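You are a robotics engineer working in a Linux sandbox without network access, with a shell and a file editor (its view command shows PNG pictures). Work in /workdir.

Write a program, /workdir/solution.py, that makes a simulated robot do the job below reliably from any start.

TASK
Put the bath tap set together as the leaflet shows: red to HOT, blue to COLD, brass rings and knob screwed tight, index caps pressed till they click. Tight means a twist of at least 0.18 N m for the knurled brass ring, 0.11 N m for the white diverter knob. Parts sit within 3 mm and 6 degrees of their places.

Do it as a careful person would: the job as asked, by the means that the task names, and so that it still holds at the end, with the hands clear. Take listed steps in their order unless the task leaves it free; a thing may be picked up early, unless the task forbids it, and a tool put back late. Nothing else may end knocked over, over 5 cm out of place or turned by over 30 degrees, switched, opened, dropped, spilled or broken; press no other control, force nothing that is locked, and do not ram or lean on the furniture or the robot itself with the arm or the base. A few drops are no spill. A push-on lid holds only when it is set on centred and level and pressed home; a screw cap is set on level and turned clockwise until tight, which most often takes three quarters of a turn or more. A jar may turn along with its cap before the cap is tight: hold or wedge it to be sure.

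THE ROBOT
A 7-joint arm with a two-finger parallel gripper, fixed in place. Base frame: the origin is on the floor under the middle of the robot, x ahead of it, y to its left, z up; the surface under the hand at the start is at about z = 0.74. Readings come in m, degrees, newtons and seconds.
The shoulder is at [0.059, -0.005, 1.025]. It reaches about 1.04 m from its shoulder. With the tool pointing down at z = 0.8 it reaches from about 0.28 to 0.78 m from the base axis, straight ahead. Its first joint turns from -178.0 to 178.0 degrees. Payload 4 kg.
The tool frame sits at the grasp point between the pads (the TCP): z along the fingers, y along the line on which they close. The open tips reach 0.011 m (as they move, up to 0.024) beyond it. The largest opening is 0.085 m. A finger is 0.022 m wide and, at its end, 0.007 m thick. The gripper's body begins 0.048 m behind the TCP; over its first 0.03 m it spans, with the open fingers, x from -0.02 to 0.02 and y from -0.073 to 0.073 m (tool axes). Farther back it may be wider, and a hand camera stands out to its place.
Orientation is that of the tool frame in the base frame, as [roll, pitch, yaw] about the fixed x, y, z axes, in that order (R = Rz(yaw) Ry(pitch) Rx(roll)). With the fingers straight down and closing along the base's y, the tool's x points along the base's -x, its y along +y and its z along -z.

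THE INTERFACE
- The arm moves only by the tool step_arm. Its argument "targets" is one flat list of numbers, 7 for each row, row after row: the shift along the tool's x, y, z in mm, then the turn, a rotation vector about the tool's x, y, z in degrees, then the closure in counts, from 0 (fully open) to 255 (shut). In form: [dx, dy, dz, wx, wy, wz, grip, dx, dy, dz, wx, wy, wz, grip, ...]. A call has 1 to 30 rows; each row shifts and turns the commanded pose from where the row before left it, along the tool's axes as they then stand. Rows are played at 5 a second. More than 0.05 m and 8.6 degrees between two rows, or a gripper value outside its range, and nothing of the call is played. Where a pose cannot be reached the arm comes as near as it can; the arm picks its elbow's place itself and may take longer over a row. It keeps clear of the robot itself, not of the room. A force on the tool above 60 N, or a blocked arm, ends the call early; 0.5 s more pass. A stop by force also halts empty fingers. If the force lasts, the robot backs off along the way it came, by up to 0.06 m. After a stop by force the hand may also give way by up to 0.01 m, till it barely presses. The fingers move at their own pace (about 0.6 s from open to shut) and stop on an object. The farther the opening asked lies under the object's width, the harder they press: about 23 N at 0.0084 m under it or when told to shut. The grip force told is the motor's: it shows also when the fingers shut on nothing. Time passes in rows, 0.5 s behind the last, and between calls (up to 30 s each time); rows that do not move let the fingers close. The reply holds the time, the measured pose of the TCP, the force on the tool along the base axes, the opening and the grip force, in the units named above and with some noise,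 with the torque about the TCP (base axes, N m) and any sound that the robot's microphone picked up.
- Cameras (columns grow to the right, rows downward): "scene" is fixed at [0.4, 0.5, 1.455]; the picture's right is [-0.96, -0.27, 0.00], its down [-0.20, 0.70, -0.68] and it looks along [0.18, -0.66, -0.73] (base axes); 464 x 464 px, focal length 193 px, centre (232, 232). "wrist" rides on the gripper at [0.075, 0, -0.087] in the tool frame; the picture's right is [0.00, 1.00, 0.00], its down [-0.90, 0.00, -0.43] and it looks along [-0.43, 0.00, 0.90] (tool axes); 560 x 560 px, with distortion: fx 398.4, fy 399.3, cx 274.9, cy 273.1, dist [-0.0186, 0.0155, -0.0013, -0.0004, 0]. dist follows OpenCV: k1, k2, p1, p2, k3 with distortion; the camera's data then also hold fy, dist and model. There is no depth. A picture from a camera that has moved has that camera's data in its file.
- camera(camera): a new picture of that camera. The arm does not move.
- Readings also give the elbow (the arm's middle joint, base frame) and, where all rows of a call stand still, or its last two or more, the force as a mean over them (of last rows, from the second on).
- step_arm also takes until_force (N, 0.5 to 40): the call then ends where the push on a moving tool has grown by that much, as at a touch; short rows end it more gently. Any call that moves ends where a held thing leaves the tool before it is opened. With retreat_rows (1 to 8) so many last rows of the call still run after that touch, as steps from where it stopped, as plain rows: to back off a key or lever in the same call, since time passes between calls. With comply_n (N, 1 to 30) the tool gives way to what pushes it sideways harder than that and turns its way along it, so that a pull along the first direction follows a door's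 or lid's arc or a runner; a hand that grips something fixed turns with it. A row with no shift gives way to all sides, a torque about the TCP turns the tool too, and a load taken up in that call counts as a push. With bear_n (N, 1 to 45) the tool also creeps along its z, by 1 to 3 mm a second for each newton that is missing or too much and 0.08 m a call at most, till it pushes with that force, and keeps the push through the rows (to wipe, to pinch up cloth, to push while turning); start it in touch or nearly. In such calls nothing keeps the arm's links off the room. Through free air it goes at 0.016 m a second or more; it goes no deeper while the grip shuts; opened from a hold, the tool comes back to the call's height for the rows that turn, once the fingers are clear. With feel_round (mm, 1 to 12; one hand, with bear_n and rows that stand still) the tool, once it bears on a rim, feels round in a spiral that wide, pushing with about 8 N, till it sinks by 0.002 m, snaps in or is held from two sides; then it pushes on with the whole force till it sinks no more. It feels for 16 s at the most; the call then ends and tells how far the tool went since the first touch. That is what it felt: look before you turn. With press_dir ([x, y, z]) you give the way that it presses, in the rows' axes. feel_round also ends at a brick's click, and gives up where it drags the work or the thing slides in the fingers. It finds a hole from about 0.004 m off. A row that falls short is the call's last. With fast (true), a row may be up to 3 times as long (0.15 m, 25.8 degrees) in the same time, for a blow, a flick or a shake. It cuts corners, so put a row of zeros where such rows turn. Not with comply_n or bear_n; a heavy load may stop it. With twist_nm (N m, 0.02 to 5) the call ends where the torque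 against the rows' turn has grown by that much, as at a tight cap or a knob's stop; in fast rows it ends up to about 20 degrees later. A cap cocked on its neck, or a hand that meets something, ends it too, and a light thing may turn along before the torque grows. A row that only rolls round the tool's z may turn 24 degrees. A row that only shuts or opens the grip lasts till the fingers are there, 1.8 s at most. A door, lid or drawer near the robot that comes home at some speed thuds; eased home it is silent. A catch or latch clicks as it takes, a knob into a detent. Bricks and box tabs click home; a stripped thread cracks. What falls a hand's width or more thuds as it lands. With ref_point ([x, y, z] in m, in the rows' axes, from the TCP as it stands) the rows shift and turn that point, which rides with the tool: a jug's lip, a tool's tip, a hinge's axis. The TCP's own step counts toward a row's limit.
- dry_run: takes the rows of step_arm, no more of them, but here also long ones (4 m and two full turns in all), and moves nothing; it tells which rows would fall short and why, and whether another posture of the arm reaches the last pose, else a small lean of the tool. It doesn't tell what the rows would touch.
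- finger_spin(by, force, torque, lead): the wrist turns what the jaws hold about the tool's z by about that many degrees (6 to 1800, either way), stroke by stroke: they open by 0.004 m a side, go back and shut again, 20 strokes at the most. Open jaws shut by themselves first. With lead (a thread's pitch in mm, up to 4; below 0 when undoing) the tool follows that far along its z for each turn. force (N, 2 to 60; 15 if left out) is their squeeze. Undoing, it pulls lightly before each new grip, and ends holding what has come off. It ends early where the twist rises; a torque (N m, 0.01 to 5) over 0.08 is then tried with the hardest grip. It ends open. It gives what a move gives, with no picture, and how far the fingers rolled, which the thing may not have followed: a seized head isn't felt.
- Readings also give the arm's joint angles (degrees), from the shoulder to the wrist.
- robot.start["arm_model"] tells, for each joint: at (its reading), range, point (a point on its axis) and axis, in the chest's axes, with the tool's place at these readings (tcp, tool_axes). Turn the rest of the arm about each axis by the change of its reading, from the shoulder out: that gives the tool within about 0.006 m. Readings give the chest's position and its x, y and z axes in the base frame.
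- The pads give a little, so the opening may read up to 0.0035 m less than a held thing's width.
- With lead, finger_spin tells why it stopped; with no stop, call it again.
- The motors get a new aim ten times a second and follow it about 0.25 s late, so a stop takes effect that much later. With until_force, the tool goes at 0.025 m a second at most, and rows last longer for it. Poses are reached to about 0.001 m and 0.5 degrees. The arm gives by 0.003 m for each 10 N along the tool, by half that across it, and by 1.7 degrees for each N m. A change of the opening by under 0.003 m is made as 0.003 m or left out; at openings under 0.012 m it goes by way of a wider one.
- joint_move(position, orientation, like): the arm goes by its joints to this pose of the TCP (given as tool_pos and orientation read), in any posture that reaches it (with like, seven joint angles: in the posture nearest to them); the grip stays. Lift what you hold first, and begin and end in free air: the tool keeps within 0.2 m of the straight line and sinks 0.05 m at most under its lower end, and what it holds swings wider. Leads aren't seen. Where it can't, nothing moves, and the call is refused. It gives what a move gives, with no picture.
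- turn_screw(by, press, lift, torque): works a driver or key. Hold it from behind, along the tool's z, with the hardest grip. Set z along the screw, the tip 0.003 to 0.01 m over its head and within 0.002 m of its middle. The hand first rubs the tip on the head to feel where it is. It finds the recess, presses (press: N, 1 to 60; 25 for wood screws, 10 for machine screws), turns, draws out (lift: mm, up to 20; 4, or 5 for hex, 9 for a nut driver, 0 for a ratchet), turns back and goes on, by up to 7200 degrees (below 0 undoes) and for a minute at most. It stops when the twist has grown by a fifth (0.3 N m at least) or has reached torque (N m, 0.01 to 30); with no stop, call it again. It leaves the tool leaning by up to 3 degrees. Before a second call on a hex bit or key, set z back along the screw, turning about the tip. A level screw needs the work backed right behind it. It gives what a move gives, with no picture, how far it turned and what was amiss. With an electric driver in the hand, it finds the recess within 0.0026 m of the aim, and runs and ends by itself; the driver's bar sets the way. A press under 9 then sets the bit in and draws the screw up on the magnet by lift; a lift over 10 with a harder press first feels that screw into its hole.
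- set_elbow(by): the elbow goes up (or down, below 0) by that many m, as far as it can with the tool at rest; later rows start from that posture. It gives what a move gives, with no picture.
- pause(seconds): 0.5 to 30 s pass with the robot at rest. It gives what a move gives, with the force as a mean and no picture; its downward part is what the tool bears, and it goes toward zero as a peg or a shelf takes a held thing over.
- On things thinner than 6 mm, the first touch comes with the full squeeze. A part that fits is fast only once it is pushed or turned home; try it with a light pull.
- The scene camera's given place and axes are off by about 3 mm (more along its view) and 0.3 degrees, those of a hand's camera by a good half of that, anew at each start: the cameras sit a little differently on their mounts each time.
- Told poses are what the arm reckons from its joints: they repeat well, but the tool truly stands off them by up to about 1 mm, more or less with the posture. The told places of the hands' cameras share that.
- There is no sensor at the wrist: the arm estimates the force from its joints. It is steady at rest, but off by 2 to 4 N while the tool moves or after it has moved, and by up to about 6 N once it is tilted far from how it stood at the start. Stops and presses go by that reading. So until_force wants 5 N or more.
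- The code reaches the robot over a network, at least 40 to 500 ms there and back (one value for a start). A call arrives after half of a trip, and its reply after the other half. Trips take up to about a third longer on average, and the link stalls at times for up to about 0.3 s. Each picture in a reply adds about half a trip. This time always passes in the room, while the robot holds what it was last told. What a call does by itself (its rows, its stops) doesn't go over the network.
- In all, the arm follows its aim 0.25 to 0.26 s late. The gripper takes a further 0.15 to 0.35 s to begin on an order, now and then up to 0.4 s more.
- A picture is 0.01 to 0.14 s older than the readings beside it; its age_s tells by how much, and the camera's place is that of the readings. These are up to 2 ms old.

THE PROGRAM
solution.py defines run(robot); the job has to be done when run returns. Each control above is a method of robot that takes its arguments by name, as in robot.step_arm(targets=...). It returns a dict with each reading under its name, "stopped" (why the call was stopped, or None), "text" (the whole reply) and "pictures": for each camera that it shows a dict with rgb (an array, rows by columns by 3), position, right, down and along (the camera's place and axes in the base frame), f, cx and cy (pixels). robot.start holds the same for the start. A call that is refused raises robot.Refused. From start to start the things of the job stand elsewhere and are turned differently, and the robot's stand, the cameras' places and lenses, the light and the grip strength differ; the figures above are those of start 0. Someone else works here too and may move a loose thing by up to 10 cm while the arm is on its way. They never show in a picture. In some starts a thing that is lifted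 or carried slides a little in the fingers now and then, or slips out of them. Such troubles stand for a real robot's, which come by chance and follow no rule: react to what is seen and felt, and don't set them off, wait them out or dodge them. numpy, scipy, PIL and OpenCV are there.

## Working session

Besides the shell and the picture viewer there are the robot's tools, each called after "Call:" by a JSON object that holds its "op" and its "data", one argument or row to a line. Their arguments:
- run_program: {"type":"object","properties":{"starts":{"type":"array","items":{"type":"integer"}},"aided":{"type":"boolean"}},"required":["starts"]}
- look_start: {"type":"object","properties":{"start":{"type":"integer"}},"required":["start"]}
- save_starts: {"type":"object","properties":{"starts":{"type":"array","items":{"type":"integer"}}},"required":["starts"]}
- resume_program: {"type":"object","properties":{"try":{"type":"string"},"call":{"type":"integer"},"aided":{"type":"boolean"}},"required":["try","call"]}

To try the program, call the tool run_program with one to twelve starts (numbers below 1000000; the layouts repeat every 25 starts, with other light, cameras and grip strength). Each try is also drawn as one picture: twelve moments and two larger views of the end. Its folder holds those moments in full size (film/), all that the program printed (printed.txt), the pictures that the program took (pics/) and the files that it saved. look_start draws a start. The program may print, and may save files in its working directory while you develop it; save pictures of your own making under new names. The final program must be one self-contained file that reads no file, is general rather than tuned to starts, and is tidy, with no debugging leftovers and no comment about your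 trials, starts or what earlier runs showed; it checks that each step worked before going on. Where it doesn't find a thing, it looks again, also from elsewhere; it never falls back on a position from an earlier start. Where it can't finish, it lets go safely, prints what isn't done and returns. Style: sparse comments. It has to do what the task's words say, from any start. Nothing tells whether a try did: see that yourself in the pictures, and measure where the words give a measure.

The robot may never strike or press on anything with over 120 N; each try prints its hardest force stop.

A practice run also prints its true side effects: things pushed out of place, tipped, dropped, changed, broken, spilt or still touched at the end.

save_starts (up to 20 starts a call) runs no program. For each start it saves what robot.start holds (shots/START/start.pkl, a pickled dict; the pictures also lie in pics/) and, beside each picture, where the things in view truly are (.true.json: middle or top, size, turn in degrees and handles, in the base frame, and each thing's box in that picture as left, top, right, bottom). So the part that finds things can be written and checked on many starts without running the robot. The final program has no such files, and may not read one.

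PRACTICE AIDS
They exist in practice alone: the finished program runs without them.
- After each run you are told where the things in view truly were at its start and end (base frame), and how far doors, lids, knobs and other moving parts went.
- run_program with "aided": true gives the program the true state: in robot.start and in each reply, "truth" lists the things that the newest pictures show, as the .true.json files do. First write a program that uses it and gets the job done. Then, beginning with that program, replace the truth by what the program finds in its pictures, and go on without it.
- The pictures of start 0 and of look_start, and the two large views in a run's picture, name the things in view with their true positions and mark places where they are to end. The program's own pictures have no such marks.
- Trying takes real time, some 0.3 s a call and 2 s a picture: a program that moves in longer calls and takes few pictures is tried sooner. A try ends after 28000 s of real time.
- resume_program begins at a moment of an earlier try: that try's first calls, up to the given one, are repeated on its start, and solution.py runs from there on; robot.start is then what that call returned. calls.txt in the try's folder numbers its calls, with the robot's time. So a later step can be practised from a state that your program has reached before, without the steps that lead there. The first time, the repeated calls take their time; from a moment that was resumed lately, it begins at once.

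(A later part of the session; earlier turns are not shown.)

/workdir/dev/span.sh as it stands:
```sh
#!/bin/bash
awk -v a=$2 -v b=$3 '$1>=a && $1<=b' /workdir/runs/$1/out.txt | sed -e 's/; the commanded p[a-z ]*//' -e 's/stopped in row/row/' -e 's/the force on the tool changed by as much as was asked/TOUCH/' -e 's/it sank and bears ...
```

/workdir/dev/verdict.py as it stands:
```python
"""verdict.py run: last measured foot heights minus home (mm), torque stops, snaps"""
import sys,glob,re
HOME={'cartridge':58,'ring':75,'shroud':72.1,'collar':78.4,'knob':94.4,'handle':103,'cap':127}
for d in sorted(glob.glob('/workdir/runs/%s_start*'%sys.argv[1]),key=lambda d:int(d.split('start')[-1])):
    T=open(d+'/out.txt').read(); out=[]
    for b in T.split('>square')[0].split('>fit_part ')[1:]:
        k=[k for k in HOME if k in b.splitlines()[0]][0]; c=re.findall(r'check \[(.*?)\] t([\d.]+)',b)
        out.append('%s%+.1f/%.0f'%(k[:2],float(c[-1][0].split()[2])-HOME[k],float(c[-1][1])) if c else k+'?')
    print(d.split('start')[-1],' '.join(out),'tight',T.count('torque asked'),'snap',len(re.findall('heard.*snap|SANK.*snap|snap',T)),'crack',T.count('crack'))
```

View /workdir/runs/022_start13/film.png

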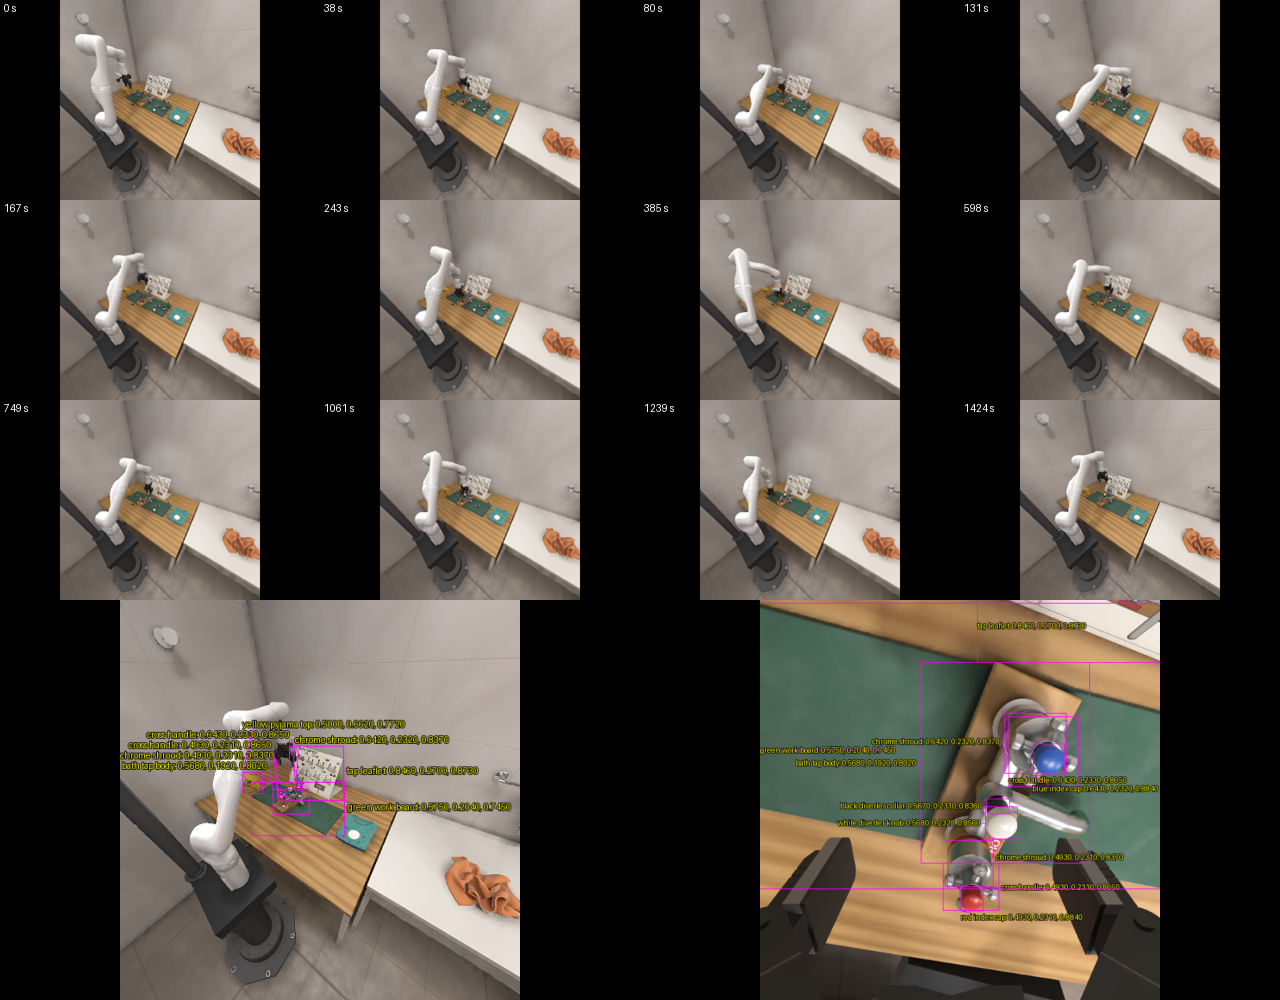

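```bash
cd /workdir && dev/span.sh 022_start16 369 400 | cut -c1-130; dev/span.sh 022_start12 1060 1215 | grep -v "find_body\|[0-9] None"| cut -c1-130; dev/span.sh 022_start12 627 690 | grep -v "find_body\|[0-9] None"| cut -c1-130; dev/span.sh 022_start15 836 870 | grep -v "find_body\|[0-9] None"| cut -c1-130
```

```text
 375.6 locate brass ring [656.4 -233.7 760.6] tilt 0 c0.85 e0.69 
 375.6 plan c0.1 pitch 0 tip 7.0 lean 0 tilt 0
 391.1 grasp False w 53.2 miss [0.3 0.2 45.2]
1076.3 grasp True w 57.9 miss [0.7 -0.5 0.6]
1081.2 in_hand [-0.6 0.6 -0.8 -0.0 -1.1 -0.0] 
1081.2 guide [155.9 -597.7 750.0] t0.4 y-171.1 tip [-0.2 -0.4]
1083.4 ! row 1: the held thing left the tool937.5 F [1.3 -0.7 2.4]
1090.0 on_seat None 
1097.0 on_seat None 
1097.0 check None 
1109.7 locate cross handle [179.0 -492.8 761.3] tilt 174 c0.67 e0.58 
1109.7 >push cross handle [179.0 -492.8 761.3] tilt 174 c0.67 e0.58
1109.7 push plan ('lean 40', array([-52.0, 30.0, 0.0]))
1152.8 locate cross handle [121.8 -459.7 762.0] tilt 0 c0.61 e0.52 
1152.8 plan c0.1 pitch 0 tip 12.0 lean 0 tilt 0
1170.5 grip None asked 48.0 got 45.1
1173.9 grasp False w 70.7 miss [0.1 -0.1 44.8]
1192.1 locate cross handle [121.3 -460.1 762.0] tilt 180 c0.54 e0.56 
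1192.1 plan c20.5 pitch 130 tip 14.5 lean 50 tilt 90
1210.6 grasp True w 58.4 miss [-0.8 -0.3 -0.3]
1211.8 >put_down [9.3 -510.8 778.2] t90.0 y85.7
 641.6 locate chrome shroud [506.0 -501.2 765.5] tilt 0 c0.71 e0.52 
 641.6 plan c0.0 pitch 0 tip 10.5 lean 0 tilt 0
 652.0 still_shows False 
 652.0 grasp False w 60.0 miss [-0.5 0.1 43.9]
 662.2 locate chrome shroud [515.2 -577.3 765.5] tilt 0 c0.77 e0.60 
 662.2 plan c0.4 pitch 10 tip 10.5 lean 10 tilt 0
 679.5 grasp True w 47.7 miss [0.2 -0.2 -0.1]
 686.8 in_hand [-0.1 0.4 -0.2 -0.0 -0.6 0.0] 
 686.8 guide [155.8 -596.9 750.0] t0.5 y-171.2 tip [-0.2 -0.5]
 840.8 locate cross handle [617.7 133.8 762.0] tilt 0 c0.80 e0.71 
 840.8 plan c0.1 pitch 0 tip 12.0 lean 0 tilt 0
 850.9 still_shows False 
 850.9 grasp False w 70.4 miss [-0.3 0.6 45.0]
 862.2 locate cross handle [651.2 -224.6 762.0] tilt 0 c0.77 e0.71 
 862.2 plan c0.1 pitch 0 tip 12.0 lean 0 tilt 0
```

Call:
{"op": "run_program", "data": {
  "starts": [18,19,20,21,22,23,24]
}}

```text
start 18: the program ran to its end; ended at 1331 s after 526 calls; force stops 0; side effects: none; picture: runs/023_start18/film.png
truly, at the start (base frame, m): bath tap body middle [0.627, 0.099, 0.802], turned -98.0 degrees; red tap cartridge middle [0.728, 0.251, 0.788], turned 67.0 degrees; chrome shroud middle [0.582, 0.4, 0.765], turned -86.0 degrees; cross handle middle [0.653, 0.277, 0.762], turned -53.0 degrees; blue tap cartridge middle [0.7, -0.077, 0.788], turned 10.0 degrees; chrome shroud middle [0.663, -0.189, 0.765], turned 75.0 degrees; cross handle middle [0.6, -0.079, 0.762], turned -53.0 degrees; black diverter collar middle [0.513, 0.154, 0.753], turned 59.0 degrees; knurled brass ring middle [0.787, 0.351, 0.761], turned -46.0 degrees; knurled brass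 ring middle [0.482, -0.061, 0.758], turned 26.0 degrees; blue index cap middle [0.722, -0.198, 0.752], turned 148.0 degrees; white diverter knob middle [0.457, -0.161, 0.754], turned -99.0 degrees; green work board middle [0.637, 0.098, 0.745], turned -98.0 degrees; folded pyjama top middle [0.563, -0.361, 0.771], turned -97.0 degrees; folded pyjama top middle [0.574, -0.358, 0.75], turned -100.0 degrees; tap leaflet middle [0.875, 0.068, 0.873], turned -101.0 degrees
truly, at the end (base frame, m): bath tap body middle [0.627, 0.1, 0.802], turned -98.0 degrees; chrome shroud middle [0.677, 0.168, 0.837], turned -119.0 degrees; cross handle middle [0.677, 0.168, 0.865], turned -98.0 degrees; chrome shroud middle [0.656, 0.02, 0.837], turned 95.0 degrees; cross handle middle [0.656, 0.019, 0.865], turned -97.0 degrees; black diverter collar middle [0.667, 0.093, 0.836], turned -17.0 degrees; red index cap middle [0.677, 0.168, 0.884], turned 34.0 degrees; blue index cap middle [0.656, 0.02, 0.884], turned -117.0 degrees; white diverter knob middle [0.666, 0.094, 0.856], turned 88.0 degrees; green work board middle [0.637, 0.098, 0.745], turned -98.0 degrees; tap leaflet middle [0.875, 0.068, 0.873], turned -101.0 degrees

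start 19: the program ran to its end; ended at 1129 s after 445 calls; force stops 0; side effects: none; picture: runs/023_start19/film.png
truly, at the start (base frame, m): bath tap body middle [0.571, 0.151, 0.802], turned -87.0 degrees; red tap cartridge middle [0.64, 0.335, 0.788], turned -87.0 degrees; chrome shroud middle [0.561, 0.453, 0.765], turned -109.0 degrees; cross handle middle [0.561, 0.33, 0.762], turned -42.0 degrees; blue tap cartridge middle [0.698, -0.027, 0.788], turned 100.0 degrees; chrome shroud middle [0.556, -0.125, 0.765], turned -81.0 degrees; cross handle middle [0.582, -0.029, 0.762], turned -42.0 degrees; black diverter collar middle [0.443, 0.249, 0.748], turned -14.0 degrees; knurled brass ring middle [0.635, 0.42, 0.761], turned -87.0 degrees; red index cap middle [0.47, 0.465, 0.756], turned 83.0 degrees; knurled brass ring middle [0.47, -0.151, 0.758], turned 34.0 degrees; white diverter knob middle [0.506, -0.024, 0.762], turned -87.0 degrees; green work board middle [0.581, 0.151, 0.745], turned -87.0 degrees; yellow pyjama top middle [0.544, 0.613, 0.772], its own corners (two of the hem, then the upper outer ends) [[0.554, 0.534, 0.741], [0.541, 0.606, 0.741], [0.64, 0.668, 0.741], [0.471, 0.554, 0.741]], the middle of its top edge [0.562, 0.698, 0.745], 20% lying open
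truly, at the end (base frame, m): bath tap body middle [0.572, 0.151, 0.802], turned -87.0 degrees; chrome shroud middle [0.607, 0.228, 0.837], turned -129.0 degrees; cross handle middle [0.607, 0.227, 0.865], turned -87.0 degrees; chrome shroud middle [0.617, 0.079, 0.837], turned -59.0 degrees; cross handle middle [0.616, 0.078, 0.865], turned 4.0 degrees; black diverter collar middle [0.612, 0.153, 0.836], turned -1.0 degrees; red index cap middle [0.607, 0.228, 0.884], turned 58.0 degrees; blue index cap middle [0.616, 0.078, 0.884], turned -156.0 degrees; white diverter knob middle [0.612, 0.153, 0.856], turned -63.0 degrees; green work board middle [0.581, 0.151, 0.745], turned -87.0 degrees; tap leaflet middle [0.829, 0.171, 0.873], turned -84.0 degrees

start 20: the program ran to its end; ended at 1349 s after 502 calls; force stops 0; side effects: none; picture: runs/023_start20/film.png
truly, at the start (base frame, m): bath tap body middle [0.484, 0.08, 0.8], turned 11.0 degrees; red tap cartridge middle [0.712, 0.228, 0.788], turned 163.0 degrees; chrome shroud middle [0.594, 0.41, 0.765], turned -95.0 degrees; cross handle middle [0.607, 0.313, 0.762], turned -177.0 degrees; blue tap cartridge middle [0.76, 0.075, 0.788], turned -26.0 degrees; chrome shroud middle [0.679, -0.174, 0.765], turned -80.0 degrees; cross handle middle [0.664, -0.085, 0.762], turned -35.0 degrees; black diverter collar middle [0.613, -0.023, 0.758], turned -89.0 degrees; knurled brass ring middle [0.716, 0.435, 0.756], turned 127.0 degrees; red index cap middle [0.648, 0.434, 0.751], turned -13.0 degrees; knurled brass ring middle [0.776, -0.12, 0.761], turned -143.0 degrees; blue index cap middle [0.609, -0.197, 0.756], turned 151.0 degrees; white diverter knob middle [0.6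, -0.15, 0.762], turned 99.0 degrees; yellow pyjama top middle [0.558, 0.554, 0.772], its own corners (two of the hem, then the upper outer ends) [[0.576, 0.477, 0.741], [0.555, 0.546, 0.741], [0.646, 0.619, 0.741], [0.492, 0.487, 0.741]], the middle of its top edge [0.566, 0.64, 0.745], 20% lying open
truly, at the end (base frame, m): bath tap body middle [0.483, 0.079, 0.8], turned 11.0 degrees; chrome shroud middle [0.546, 0.133, 0.839], turned -125.0 degrees; cross handle middle [0.544, 0.132, 0.867], turned -169.0 degrees; chrome shroud middle [0.4, 0.103, 0.83], turned -42.0 degrees; cross handle middle [0.398, 0.103, 0.858], turned 11.0 degrees; black diverter collar middle [0.472, 0.118, 0.833], turned -75.0 degrees; red index cap middle [0.397, 0.103, 0.877], turned -164.0 degrees; white diverter knob middle [0.472, 0.118, 0.854], turned 119.0 degrees; green work board middle [0.645, 0.094, 0.745], turned -80.0 degrees

start 21: the program ran to its end; ended at 1179 s after 423 calls; force stops 0; side effects: none; picture: runs/023_start21/film.png
truly, at the start (base frame, m): bath tap body middle [0.612, 0.056, 0.802], turned -11.0 degrees; red tap cartridge middle [0.748, 0.24, 0.788], turned -94.0 degrees; chrome shroud middle [0.656, 0.332, 0.765], turned -92.0 degrees; cross handle middle [0.668, 0.246, 0.762], turned -49.0 degrees; blue tap cartridge middle [0.748, -0.164, 0.788], turned 114.0 degrees; chrome shroud middle [0.742, -0.238, 0.765], turned 101.0 degrees; cross handle middle [0.643, -0.15, 0.762], turned 126.0 degrees; knurled brass ring middle [0.813, 0.348, 0.759], turned -81.0 degrees; knurled brass ring middle [0.554, -0.239, 0.761], turned -9.0 degrees; blue index cap middle [0.613, -0.226, 0.756], turned 92.0 degrees;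 white diverter knob middle [0.567, -0.097, 0.762], turned -94.0 degrees; folded pyjama top middle [0.624, -0.397, 0.771], turned -93.0 degrees; folded pyjama top middle [0.634, -0.394, 0.75], turned -96.0 degrees
truly, at the end (base frame, m): bath tap body middle [0.613, 0.057, 0.802], turned -11.0 degrees; chrome shroud middle [0.694, 0.083, 0.837], turned -115.0 degrees; cross handle middle [0.694, 0.082, 0.865], turned -101.0 degrees; chrome shroud middle [0.546, 0.11, 0.837], turned 132.0 degrees; cross handle middle [0.547, 0.111, 0.865], turned 169.0 degrees; black diverter collar middle [0.621, 0.096, 0.836], turned -113.0 degrees; red index cap middle [0.547, 0.111, 0.884], turned -62.0 degrees; white diverter knob middle [0.62, 0.096, 0.856], turned -81.0 degrees; green work board middle [0.665, 0.066, 0.745], turned -94.0 degrees

start 22: the program ran to its end; ended at 1122 s after 434 calls; force stops 0; side effects: none; picture: runs/023_start22/film.png
truly, at the start (base frame, m): bath tap body middle [0.55, 0.252, 0.802], turned -78.0 degrees; red tap cartridge middle [0.592, 0.445, 0.788], turned -78.0 degrees; chrome shroud middle [0.443, 0.559, 0.765], turned 98.0 degrees; cross handle middle [0.521, 0.449, 0.762], turned 1.0 degrees; blue tap cartridge middle [0.701, 0.108, 0.788], turned 148.0 degrees; chrome shroud middle [0.473, -0.006, 0.761], turned 131.0 degrees; cross handle middle [0.587, 0.076, 0.762], turned -33.0 degrees; black diverter collar middle [0.443, 0.157, 0.748], turned -32.0 degrees; knurled brass ring middle [0.431, 0.407, 0.761], turned -48.0 degrees; red index cap middle [0.649, 0.59, 0.746], turned 143.0 degrees; knurled brass ring middle [0.724, -0.013, 0.761], turned -123.0 degrees; white diverter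 knob middle [0.502, 0.068, 0.762], turned 30.0 degrees; green work board middle [0.56, 0.254, 0.745], turned -78.0 degrees
truly, at the end (base frame, m): bath tap body middle [0.551, 0.253, 0.802], turned -78.0 degrees; chrome shroud middle [0.575, 0.335, 0.837], turned 75.0 degrees; cross handle middle [0.575, 0.334, 0.865], turned 12.0 degrees; chrome shroud middle [0.604, 0.186, 0.837], turned 156.0 degrees; cross handle middle [0.606, 0.187, 0.865], turned 12.0 degrees; black diverter collar middle [0.59, 0.26, 0.836], turned -18.0 degrees; red index cap middle [0.575, 0.334, 0.884], turned 166.0 degrees; blue index cap middle [0.605, 0.187, 0.884], turned -150.0 degrees; white diverter knob middle [0.59, 0.261, 0.856], turned 42.0 degrees; green work board middle [0.56, 0.255, 0.745], turned -78.0 degrees; tap leaflet middle [0.806, 0.397, 0.873], turned -78.0 degrees

start 23: the program ran to its end; ended at 1134 s after 433 calls; force stops 0; side effects: none; picture: runs/023_start23/film.png
truly, at the start (base frame, m): bath tap body middle [0.558, -0.357, 0.802], turned -105.0 degrees; red tap cartridge middle [0.705, -0.197, 0.788], turned -52.0 degrees; chrome shroud middle [0.779, -0.094, 0.761], turned -100.0 degrees; cross handle middle [0.61, -0.174, 0.762], turned 111.0 degrees; blue tap cartridge middle [0.639, -0.529, 0.788], turned 143.0 degrees; chrome shroud middle [0.489, -0.618, 0.765], turned -105.0 degrees; cross handle middle [0.512, -0.531, 0.762], turned -60.0 degrees; black diverter collar middle [0.475, -0.166, 0.748], turned 39.0 degrees; knurled brass ring middle [0.606, -0.057, 0.761], turned 65.0 degrees; red index cap middle [0.558, -0.023, 0.756], turned 171.0 degrees; knurled brass ring middle [0.593, -0.633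, 0.761], turned -124.0 degrees; blue index cap middle [0.435, -0.623, 0.756], turned 62.0 degrees; white diverter knob middle [0.35, -0.582, 0.754], turned 90.0 degrees; yellow pyjama top middle [0.676, 0.091, 0.772], its own corners (two of the hem, then the upper outer ends) [[0.66, 0.013, 0.741], [0.67, 0.085, 0.741], [0.783, 0.113, 0.741], [0.588, 0.057, 0.741]], the middle of its top edge [0.719, 0.166, 0.745], 20% lying open; green work board middle [0.567, -0.36, 0.745], turned -105.0 degrees
truly, at the end (base frame, m): bath tap body middle [0.558, -0.358, 0.802], turned -105.0 degrees; chrome shroud middle [0.615, -0.296, 0.837], turned -115.0 degrees; cross handle middle [0.616, -0.295, 0.865], turned 75.0 degrees; chrome shroud middle [0.578, -0.441, 0.837], turned -89.0 degrees; cross handle middle [0.578, -0.441, 0.865], turned -15.0 degrees; black diverter collar middle [0.597, -0.368, 0.836], turned 26.0 degrees; red index cap middle [0.616, -0.295, 0.884], turned 116.0 degrees; blue index cap middle [0.578, -0.441, 0.884], turned 96.0 degrees; white diverter knob middle [0.597, -0.368, 0.856], turned 0.0 degrees; green work board middle [0.567, -0.36, 0.745], turned -105.0 degrees; tap leaflet middle [0.812, -0.502, 0.873], turned -111.0 degrees

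start 24: the program ran to its end; ended at 1302 s after 456 calls; force stops 0; side effects: none; picture: runs/023_start24/film.png
truly, at the start (base frame, m): bath tap body middle [0.624, 0.205, 0.802], turned -83.0 degrees; red tap cartridge middle [0.698, 0.404, 0.788], turned 140.0 degrees; chrome shroud middle [0.576, 0.507, 0.765], turned 83.0 degrees; cross handle middle [0.591, 0.38, 0.762], turned 147.0 degrees; blue tap cartridge middle [0.739, 0.019, 0.788], turned 34.0 degrees; chrome shroud middle [0.704, -0.079, 0.765], turned -100.0 degrees; cross handle middle [0.645, 0.026, 0.762], turned -38.0 degrees; black diverter collar middle [0.477, 0.189, 0.748], turned 150.0 degrees; knurled brass ring middle [0.481, 0.497, 0.761], turned 68.0 degrees; red index cap middle [0.725, 0.525, 0.752], turned -21.0 degrees; knurled brass ring middle [0.774, -0.072, 0.761], turned 78.0 degrees; white diverter knob middle [0.493, -0.038, 0.752], turned -4.0 degrees
truly, at the end (base frame, m): bath tap body middle [0.624, 0.205, 0.802], turned -83.0 degrees; chrome shroud middle [0.655, 0.285, 0.837], turned 65.0 degrees; cross handle middle [0.656, 0.285, 0.865], turned 96.0 degrees; chrome shroud middle [0.673, 0.137, 0.837], turned -80.0 degrees; cross handle middle [0.673, 0.136, 0.865], turned 5.0 degrees; black diverter collar middle [0.665, 0.21, 0.836], turned 145.0 degrees; red index cap middle [0.655, 0.285, 0.884], turned -108.0 degrees; blue index cap middle [0.673, 0.136, 0.884], turned -172.0 degrees; white diverter knob middle [0.664, 0.21, 0.856], turned -139.0 degrees; green work board middle [0.634, 0.206, 0.745], turned -83.0 degrees; tap leaflet middle [0.894, 0.248, 0.873], turned -85.0 degrees
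```

```bash
cd /workdir && ls && python3 dev/verdict.py 023; python3 dev/odd.py 023
```

```text
__pycache__
bak
dev
old
pics
runs
shots
solution.py
src
start0
v
18 ca+0.2/0 ca-0.2/0 ri+0.6/4 ri+0.1/3 sh+0.5/1 sh+0.2/2 co-0.1/0 kn-0.8/3 ha+0.0/0 ha+0.2/1 ca+0.3/1 ca-0.2/2 tight 3 snap 2 crack 0
19 ca+0.1/0 ca+0.3/1 ri+0.2/3 ri+1.3/4 sh+0.4/1 sh+0.4/1 co+0.3/1 kn-0.4/1 ha+0.2/1 ha+0.5/0 ca+0.9/2 ca+0.6/0 tight 3 snap 2 crack 0
20 ca-0.1/0 ca+0.7/0 ri+0.3/2 ri+0.7/2 sh+0.0/0 sh+0.2/1 co-0.5/1 kn-0.6/0 ha+0.0/2 ha+0.4/2 ca+0.3/1 ca+0.1/2 tight 3 snap 2 crack 0
21 ca-0.1/0 ca+0.1/0 ri+0.4/3 ri+0.8/2 sh+0.0/0 sh+0.2/1 co+0.1/0 kn-0.9/1 ha+0.4/1 ha+0.9/1 ca+0.6/1 ca+0.7/0 tight 3 snap 2 crack 0
22 ca+0.5/0 ca+0.0/0 ri+0.5/3 ri+1.0/3 sh-0.2/2 sh+0.3/0 co+0.6/1 kn-0.1/2 ha+0.1/1 ha+0.1/1 ca+0.9/2 ca+0.6/1 tight 3 snap 2 crack 0
23 ca+0.8/0 ca+0.3/0 ri+0.8/1 ri+0.9/1 sh-0.1/1 sh+0.0/1 co-0.1/1 kn+0.3/0 ha+0.7/1 ha+0.4/1 ca+0.7/1 ca+0.2/1 tight 3 snap 2 crack 0
24 ca+0.0/0 ca+0.0/0 ri+0.6/3 ri+0.3/3 sh+0.4/1 sh+0.2/0 co+0.5/1 kn-0.4/2 ha+0.2/1 ha+0.6/0 ca+0.2/1 ca+0.4/1 tight 3 snap 2 crack 0
== 18 1331.4 end cpu 162 | 
   327.8 brass ring (COLD) loc 2 DROP travelX
   666.5 white knob loc 2 search put
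   1096.8 red index cap (HOT) loc 4 put put put
   1233.7 blue index cap (COLD) loc 2 search put
== 19 1128.5 end cpu 99 | 
   334.6 brass ring (COLD) loc 4 DROP travelX put put
== 20 1348.9 end cpu 104 | 
   38.3 blue cartridge (COLD) loc 4 DROP travelX put put
   455.4 brass ring (HOT) loc 2 put
   1248.3 red index cap (HOT) loc 2 put
== 21 1178.7 end cpu 83 | 
   131.7 brass ring (COLD) loc 2 put
== 22 1121.9 end cpu 106 | 
   971.8 red index cap (HOT) loc 3 put put
== 23 1134.3 end cpu 95 | 
   301.6 brass ring (COLD) loc 2 put
   655.1 white knob loc 2 put
== 24 1301.8 end cpu 106 | 
   700.4 white knob loc 3 put put
   1143.0 red index cap (HOT) loc 2 put
```

```bash
cd /workdir && wc -l src/*.py && cat src/h_job.py
```

```text
   86 src/a_geometry.py
  174 src/b_shapes.py
  141 src/c_arm.py
   87 src/d_things.py
  231 src/e_view.py
  386 src/f_world.py
  219 src/g_plan.py
  498 src/h_job.py
 1822 total
# ---------------------------------------------------------------- the job

HOVER = 24 * MM


class GiveUp(Exception):
    pass


class Job:
    def __init__(self, robot):
        self.robot, self.arm, self.lens = robot, Arm(robot), Lens()
        self.world = None
        self.kind = self.held = None
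        self.done, self.pushes = [], []

    # -- moving and looking

    def holding(self):
        """Whether the part is still between the fingers. If not, it is expected below them."""
        if self.kind and self.arm.width < self.width - 4.5 * MM:
            self.let_go(self.world.rest(self.kind, np.eye(3), self.arm.pose.p, self.world.level(self.arm.pose.p)))
        return self.kind is not None

    def let_go(self, lands=None):
        if lands:
            self.world.loose.insert(0, Sighting(self.kind, lands, []))
        self.kind = self.held = None
        self.arm.grip(min(self.width + PLAY, WIDEST))

    def travel(self, goal):
        arm = self.arm
        for attempt in range(3):
            load = self.held(self.kind.points) if self.kind else np.zeros((0, 3))
            if attempt == 2:
                arm.move(arm.pose.shifted(max(0.98 - arm.pose.p[2], 0) * UP))
                self.unwind(goal.shifted(max(0.98 - goal.p[2], 0) * UP))
            arm.move(*plan_route(self.world, arm, goal, load), step=0.02 if self.kind else 0.048, rest=1)
            if self.kind and not self.holding():
                return False
            arm.raise_elbow()
            miss = arm.pose.offset(goal)
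            if np.linalg.norm(miss[:3]) < 5 * MM and np.linalg.norm(miss[3:]) < 0.05:
                return True
        return False

    def unwind(self, goal):
        try:
            if posture(goal) is not None:
                self.arm.unwind(goal)
        except self.robot.Refused:
            pass

    def rise(self, by, direction=UP):
        self.arm.move(self.arm.aim.shifted(by * direction), step=0.02)

    def picture(self):
        return View(self.robot.camera(camera="wrist")["pictures"]["wrist"], self.lens, self.arm.pose, self.arm.width)

    def look(self, point, distances, apart=(), **options):
        """A picture of the point, with the part in the hand left out."""
        if not self.kind:
            self.arm.opening = WIDEST
        pose = plan_view(self.world, point, self.width if self.kind else WIDEST, distances, apart, **options)
        if pose:
            self.travel(pose)
        view = self.picture()
        return view.without([(self.kind.shape.pieces, view.tool @ self.held)], 12) if self.kind else view

    def inspect(self, point, apart=()):
        """Close pictures of the point from two sides."""
        first = self.look(point, (0.21, 0.25, 0.3), apart)
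        return [first, self.look(point, (0.21, 0.25, 0.3), [*apart, first.pose.p])]

    def overview(self, point, spin=0):
        return self.look(point, (0.44, 0.5), spins=(spin,), aims=[(20, 0)])

    # -- finding things

    def find_board(self):
        for facing in (None, 0, 70, -70):
            if facing is not None:
                self.unwind(Pose(tool_axes(-UP, facing), heading(facing) * 0.4 + 1.15 * UP))
            board = find_board([View(self.robot.camera(camera="scene")["pictures"]["scene"], Lens())])
            if board:
                return board
        raise GiveUp("the green board was not found")

    def view_board(self):
        """Pictures along the whole board, taken anew if they show it to lie elsewhere."""
        board = self.find_board()
        for _ in range(4):
            self.world, facing = World(board), azimuth(board.p)
            self.unwind(Pose(tool_axes(-UP, facing), heading(facing) * 0.45 + 1.1 * UP))
            views = [self.overview(board([x, 0, 0])) for x in np.linspace(-0.34, 0.34, 5)]
            seen = find_board(views)
            if seen and np.linalg.norm(seen.p - board.p) < 0.04 and abs(seen.R[:, 0] @ board.R[:, 1]) < 0.15:
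                self.world.board = seen
                self.world.settle_board(views)
                return views
            board = seen or self.find_board()
        raise GiveUp("the green board could not be measured")

    def survey(self):
        views, world = self.view_board(), self.world
        if not world.find_body(views):
            self.find_body()
        world.map_clutter(views)
        for _ in range(3):
            middle = world.body([0, 0, 0.05])
            rolled = [self.look(middle, (0.25, 0.29, 0.33), spins=(spin, 0.8 * spin), aims=[(14, 0), (20, 0)])
                      for spin in (125, 60, 0, -60, -125)]
            if world.find_body(rolled[-1:]) and world.calibrate(rolled):
                break
            self.find_body()
        else:
            raise GiveUp("the tap body could not be measured")
        for view in views:
            view.update()
        world.settle_board(views)
        world.map_clutter(views + rolled)
        world.observe(views)

    def find_body(self):
        world = self.world
        places = [world.board([x, y, 0]) for y in (0, -0.15, 0.15) for x in (0, -0.2, 0.2)]
        for place in ([world.body.p] if world.body else []) + places:
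            if world.find_body([self.overview(place)]):
                return
        raise GiveUp("the tap body was not found")

    def search(self, near, spin, aside):
        """Pictures of the board, the body and the table round them, one by one."""
        world = self.world

        def overviews(places):
            places = sorted(places, key=lambda place: np.linalg.norm(place - near))
            return (self.overview(place, spin) for place in places if 0.22 < np.hypot(*place[:2]) < 1.1)
        board = [world.board([x, 0, 0]) for x in np.linspace(-0.34, 0.34, 5)]
        yield from overviews([near * [1, 1, 0] + BOARD_TOP * UP] + board)
        for x, y in product((-0.035, 0.035), (-aside / 6, aside / 6)):
            yield self.look(world.body([x, y, 0.025]), (0.25, 0.3))
        yield from overviews([world.board([x, y, 0]) for x in np.linspace(-0.5, 0.5, 6) for y in (-aside, aside)])

    def leads(self, kind, seat):
        """Places where a part of that kind may lie: those known, those that a search turns up, and doubtful ones."""
        world = self.world

        def known():
            for _ in range(4):
                yield from sorted((p.middle for p in world.loose if p.kind is kind), key=lambda p: np.linalg.norm(p - seat))
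        near = next(known(), seat)
        yield from known()
        for spin, aside in ((0, 0.22), (50, 0.36)):
            world.doubtful = []
            for view in self.search(near, spin, aside):
                world.find_body([view])
                world.map_clutter([view])
                world.observe([view])
                yield from known()
            for part in sorted((p for p in world.doubtful if p.kind is kind), key=lambda p: -p.score)[:6]:
                yield part.middle
                yield from known()

    def locate(self, step):
        """A loose part for the step, measured just now."""
        world, looks = self.world, []
        for near in self.leads(step.kind, world.body([step.x, 0, 0])):
            eyes = [eye for point, eye in looks if np.linalg.norm(point - near) < 0.02]
            if len(eyes) >= 8:
                continue
            views = self.inspect(near, eyes[-4:])
            looks += [(near, view.pose.p) for view in views]
            world.observe(views, near)
            for part in world.loose:
                if part.kind is step.kind and np.linalg.norm(part.middle - near) < 0.025 and part.edge > 0.5:
                    if all(Sighting(part.kind, part.pose, [view]).edge > 0.35 for view in views):
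                        return part
        raise GiveUp(f"no {step.kind.name} was found")

    def check(self, step):
        """The step's part as two pictures show it on the body, in the body's frame, or None."""
        world, apart = self.world, []
        for _ in range(2):
            views = self.inspect(world.body([step.x, 0, step.home]) + step.kind.shape.high[2] * UP, apart)
            stack = [(step.kind.shape.pieces, world.body @ Pose(p=(step.x, 0, step.home)))]
            if not world.track_body([view.without(stack) for view in views]):
                self.find_body()
                continue
            seen = world.on_seat(step, views)
            if seen:
                return world.body.inv @ seen.pose
            apart = [view.pose.p for view in views]

    # -- picking and placing

    def grasp(self, kind, tool, width, held, expected=None):
        """Comes down on a part from a little way back and shuts the fingers on it."""
        arm = self.arm
        arm.opening = self.width = min(width + PLAY, WIDEST)
        if not self.travel(tool.shifted(-0.045 * tool.axis)):
            return False
        if expected and not self.world.still_shows(expected, self.picture()):
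            return False
        arm.move(tool.shifted(-4 * MM * tool.axis), until_force=8)
        if np.linalg.norm(arm.pose.p - tool.p) < 6 * MM:
            arm.settle(tool, until_force=8)
        if np.linalg.norm(arm.pose.p - tool.p) < 2.5 * MM:
            arm.grip(max(width - 0.01, 0))
            if abs(arm.width - width + MM) < 3.5 * MM:
                shift = (tool.p - arm.pose.p) @ tool.R
                self.kind, self.held, self.width = kind, held.shifted(shift * [1, 0, 1]), width
                return True
            arm.grip(self.width)
        self.rise(0.045, -tool.axis)
        return False

    def put_down(self, target, doubt=0):
        """Sets the held part down at a free place, feeling for the board that much deeper."""
        tool = target @ self.held.inv
        if self.travel(tool.shifted((0.02 + doubt) * UP)):
            self.arm.move(tool.shifted(-doubt * UP), step=2.5 * MM, until_force=6)
        if self.holding():
            self.let_go(self.arm.pose @ self.held)
        self.rise(0.04)

    def push(self, part):
        """Sweeps a part that can't be gripped where it lies into the open."""
        tried = [stroke for place, stroke in self.pushes if np.linalg.norm(place - part.middle) < 0.01]
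        arm, plan = self.arm, plan_push(self.world, part, tried)
        if not plan:
            raise GiveUp(f"the hand can't get at the {part.kind.name}")
        tool, stroke = plan
        self.pushes.append((part.middle, stroke))
        arm.grip(0)
        if self.travel(tool.shifted(-0.045 * tool.axis)):
            if not arm.move(tool, step=4 * MM, until_force=15):
                arm.move(tool.shifted(stroke), step=4 * MM, until_force=20)
                part.pose = part.pose.shifted((arm.pose.p - tool.p) * [1, 1, 0])
            self.rise(0.045, -tool.axis)

    def fetch(self, step):
        """Ends with a part held so that it can go on the body, after standing it up elsewhere if need be."""
        world, last = self.world, np.zeros(3)
        for _ in range(16):
            part = self.locate(step)
            plan, direct = plan_fetch(world, part, step)
            if not plan:
                self.push(part)
                continue
            confirmed, last = np.linalg.norm(part.middle - last) < 2 * MM, part.middle
            if self.grasp(part.kind, plan.pick, plan.width, plan.held, None if confirmed else part):
                world.loose.remove(part)
                self.rise(0.03, -plan.pick.axis)
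                if self.holding() and direct:
                    return plan.target
                if self.holding():
                    self.put_down(plan.target)
        raise GiveUp(f"the {step.name} could not be picked up")

    def lay_aside(self):
        world, kind = self.world, self.kind
        targets = [(cost, pose) for cost, place in resting_places(world, kind, self.arm.pose @ self.held)
                   for pose in spun(kind, place)]
        targets = sorted([(cost + effort(pose @ self.held.inv), pose) for cost, pose in targets], key=lambda t: t[0])[:30]
        costs = [cost + crowding(world, pose.shifted(0.012 * UP) @ self.held.inv, self.width) for cost, pose in targets]
        self.put_down(targets[np.argmin(costs)][1], 5 * MM)

    def take_aim(self, step, spin):
        """From beside the seat, measures the held part and gives its guide's frame; None where the part sits askew."""
        world = self.world
        for _ in range(4):
            hover = world.body @ Pose(spin, (step.x, 0, step.top + HOVER)) @ self.held.inv
            if not self.travel(hover.shifted(-unit(hover.R[:, 0] * [1, 1, 0]) * (self.kind.foot + 0.01))):
                return None
            view = self.picture()
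            held = world.in_hand(self.kind, self.held, view)
            if held is None:
                return None
            slip, self.held = (view.tool @ held).offset(view.tool @ self.held), held
            if np.linalg.norm(slip[:2]) > 3 * MM or np.linalg.norm(slip[3:]) > 0.12:
                return None
            view = view.without([(self.kind.shape.pieces, view.tool @ held)], 5)
            before = world.body([step.x, 0, 0])
            if not world.track_body([view]):
                self.find_body()
                if not self.holding():
                    return None
            elif np.linalg.norm(world.body([step.x, 0, 0]) - before) < 0.01:
                return world.guide(step, view)

    def lower(self, step, guide, spin):
        """Slides the held part down its guide, feeling for the way where it catches. False if it isn't on."""
        arm, world, clicks = self.arm, self.world, self.arm.clicks
        axis = guide if step.kind.follows_stem else world.body @ Pose(p=(step.x, 0, 0))

        def tool(frame, height):
            return Pose(axis.R @ spin, frame([0, 0, height])) @ self.held.inv

        def height():
            return world.body.local((arm.pose @ self.held).p)[2]

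        def down():
            return not self.holding() or arm.clicks > clicks or height() < step.rest + 1.5 * MM
        arm.move(tool(guide, step.top + HOVER))
        arm.settle(tool(guide, step.top + 5 * MM), step=5 * MM, until_force=7)
        if not self.holding():
            return True
        path = [(step.threaded, tool(guide, step.threaded)), (step.rest + 7 * MM, tool(axis, step.rest + 7 * MM)),
                (step.rest, tool(axis, step.rest - 1.5 * MM))]
        path, stuck, strayed = [(z, pose) for z, pose in path if z <= step.threaded], np.inf, np.zeros(3)
        while True:
            ahead = [pose for z, pose in path if z < height() - 2 * MM] or [path[-1][1]]
            arm.move(*[pose.shifted(strayed) for pose in ahead], step=3 * MM, until_force=7)
            if down():
                break
            if height() > stuck - MM:
                return height() < step.threaded
            stuck = height()
            arm.bear(14, -axis.axis, 4, feel_round=4 if height() > step.threaded else 2)
            arm.resync()
            if self.holding():
                strayed = arm.pose.p - tool(guide if height() > step.rest + 7 * MM else axis, height()).p
            if np.linalg.norm(strayed) > 7 * MM:
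                return False
            if down():
                break
        if self.kind and step.kind.push:
            arm.bear(step.kind.push, -axis.axis, 6)
        return True

    def set_on(self, step, spin):
        """Puts the held part on its seat and lets go, or else lays it aside."""
        for _ in range(2):
            guide = self.holding() and self.take_aim(step, spin)
            if not guide:
                break
            if self.lower(step, guide, spin):
                return self.back_off()
            self.rise(step.top + HOVER - self.world.body.local((self.arm.pose @ self.held).p)[2], self.world.body.axis)
        if self.holding():
            self.lay_aside()

    def back_off(self):
        """Eases off, opens the fingers and lifts them clear of the stems."""
        arm = self.arm
        if np.linalg.norm(arm.aim.p - arm.pose.p) > 1.5 * MM:
            arm.move(arm.pose)
        if self.kind:
            self.let_go()
        clear = self.world.body.p[2] + 0.175 - arm.pose.p[2]
        self.rise(max(clear, 0.025), self.world.body.axis)

    # -- making things fast

    def regrip(self, step, pose):
        """The tool's pose for a straight grip on a part that sits on the body, with that grip."""
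        kind, options = step.kind, []
        for part, grip in product(spun(kind, self.world.body @ Pose(turn(UP, azimuth(pose.R[:, 0])), pose.p)), grips(kind, 0)):
            tips = grip.pose([0, 0, tip_depth(grip.width)])[2]
            if tips > kind.tips - 0.8 * MM and abs(grip.pose.p[0]) < MM:
                options.append((effort(part @ grip.pose) + tips / MM, part @ grip.pose, grip))
        return min(options, key=lambda option: option[0])[1:]

    def screw(self, step, pose):
        """Turns the part on until it is tight. True where the twist has risen to the torque that is wanted."""
        arm, body = self.arm, self.world.body
        tool, grip = self.regrip(step, pose)
        arm.opening = grip.width + PLAY
        if not self.travel(tool.shifted(0.05 * body.axis)):
            return False
        tight, turned = False, 0
        while not tight and turned < 360 * ((step.rest - step.home) / MM / step.lead + 3):
            sunk = min(turned / 360 * step.lead * MM, max(pose.p[2] - step.home, 0))
            arm.settle(tool.shifted(-sunk * body.axis), until_force=10)
            stopped = arm.spin(by=720, force=20, torque=step.torque, lead=step.lead)
            turned += 720
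            tight = "torque asked" in (stopped or "")
            if stopped and not tight:
                break
        self.back_off()
        return tight

    def unscrew(self, step, pose):
        """Frees a part that has gone on askew."""
        tool, grip = self.regrip(step, pose)
        self.arm.opening = grip.width + PLAY
        if self.travel(tool.shifted(0.05 * self.world.body.axis)):
            self.arm.settle(tool, until_force=10)
            self.arm.spin(by=-360, force=20, lead=-step.lead)
            self.arm.grip(grip.width + PLAY)
            self.back_off()

    def reseat(self, step, pose):
        """Takes hold of a part that sits too high or turned, squares it and pushes it down."""
        body = self.world.body
        tool, grip = self.regrip(step, pose)
        if self.grasp(step.kind, tool, grip.width, grip.pose.inv):
            twist = wrap(azimuth(pose.R[:, 0]), step.kind.period) if step.kind.period else 0
            self.arm.move(Pose(turn(body.axis, -twist) @ tool.R, tool.p))
            if pose.p[2] > step.rest + MM:
                self.arm.bear(25, -body.axis, 4, feel_round=3)
                self.arm.resync()
            self.back_off()

    def press(self, step, pose):
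        """Presses on the part's top with the shut fingers until it clicks."""
        arm, world = self.arm, self.world
        top = world.body([step.x, 0, max(pose.p[2], step.rest) + step.kind.shape.high[2]])
        outward, beyond = world.board_edge(top)
        rocks = beyond > 0.015
        yaws = [azimuth(outward), azimuth(-outward)] if rocks else [azimuth(top - SHOULDER)]
        top = top + (4 * MM * rocks) * outward + tip_depth(0) * world.body.axis
        tool = min((Pose(tool_axes(-world.body.axis, yaw), top) for yaw in yaws), key=effort)
        arm.opening = 0
        clicks = arm.clicks
        if self.travel(tool.shifted(0.035 * UP)):
            arm.settle(tool.shifted(3 * MM * UP))
            arm.move(tool.shifted(-2 * MM * UP), step=2 * MM, until_force=6)
            for force in (18, 28, 37, 45):
                if arm.clicks == clicks:
                    arm.bear(force, tool.axis)
            if arm.clicks == clicks:
                arm.move(arm.aim.shifted(2.5 * MM * tool.axis), step=0.5 * MM, rest=2)
            self.rise(0.05)
        return arm.clicks > clicks

    def make_fast(self, step, pose, clicks):
        """Brings a part that is on its guide home, checking each time. Gives its pose, or None if it has come off."""
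        fast = False
        for _ in range(6):
            high = pose.p[2] - step.home
            square = not step.kind.period or abs(wrap(azimuth(pose.R[:, 0]), step.kind.period)) < 3
            if pose.p[2] > step.rest + 1.8 * MM or not square:
                self.reseat(step, pose)
            elif step.lead and fast and high > 2 * MM:
                self.unscrew(step, pose)
                fast = False
            elif step.lead and not fast:
                fast = self.screw(step, pose)
            elif not step.lead and step.home < step.rest and self.arm.clicks == clicks:
                self.press(step, pose)
            else:
                return pose
            pose = self.check(step)
            if pose is None:
                return None
        raise GiveUp(f"the {step.name} won't go home")

    def fit_part(self, step):
        world = self.world
        for _ in range(8):
            target = self.fetch(step)
            clicks = self.arm.clicks
            self.set_on(step, turn(UP, azimuth((world.body.inv @ target).R[:, 0])))
            over_seat = np.linalg.norm(world.body.local(self.arm.pose.p)[:2] - (step.x, 0)) < 0.06
            pose = self.check(step) if over_seat else None
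            pose = pose and self.make_fast(step, pose, clicks)
            if pose:
                world.loose = [s for s in world.loose if s.edge > 0 or s.kind is not step.kind]
                world.fitted.append(Fitted(step, step.kind, pose))
                return
        raise GiveUp(f"the {step.name} could not be put on")

    def square_handles(self):
        """Putting on a cap can turn the handle under it."""
        for i, (step, kind, _) in enumerate(self.world.fitted):
            if kind is HANDLE:
                self.done.remove(step)
                pose = self.check(step)
                pose = pose and self.make_fast(step, pose, self.arm.clicks)
                if not pose:
                    raise GiveUp(f"the {step.name} no longer shows on its stem")
                self.world.fitted[i] = Fitted(step, kind, pose)
                self.done.append(step)

    def assemble(self):
        self.survey()
        for steps in LEAFLET:
            for step in sorted(steps, key=lambda s: self.world.board_edge(self.world.body([s.x, 0, 0]))[1] > 0):
                self.fit_part(step)
                self.done.append(step)
        self.square_handles()

    def finish(self):
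        if self.holding():
            self.lay_aside()
        self.rise(max(1.0 - self.arm.pose.p[2], 0.02))


def run(robot):
    job = Job(robot)
    try:
        job.assemble()
    except (GiveUp, robot.Refused) as trouble:
        missing = [step.name for steps in LEAFLET for step in steps if step not in job.done]
        print(f"Stopped: {trouble}. Not done: {', '.join(missing)}.")
    job.finish()
```

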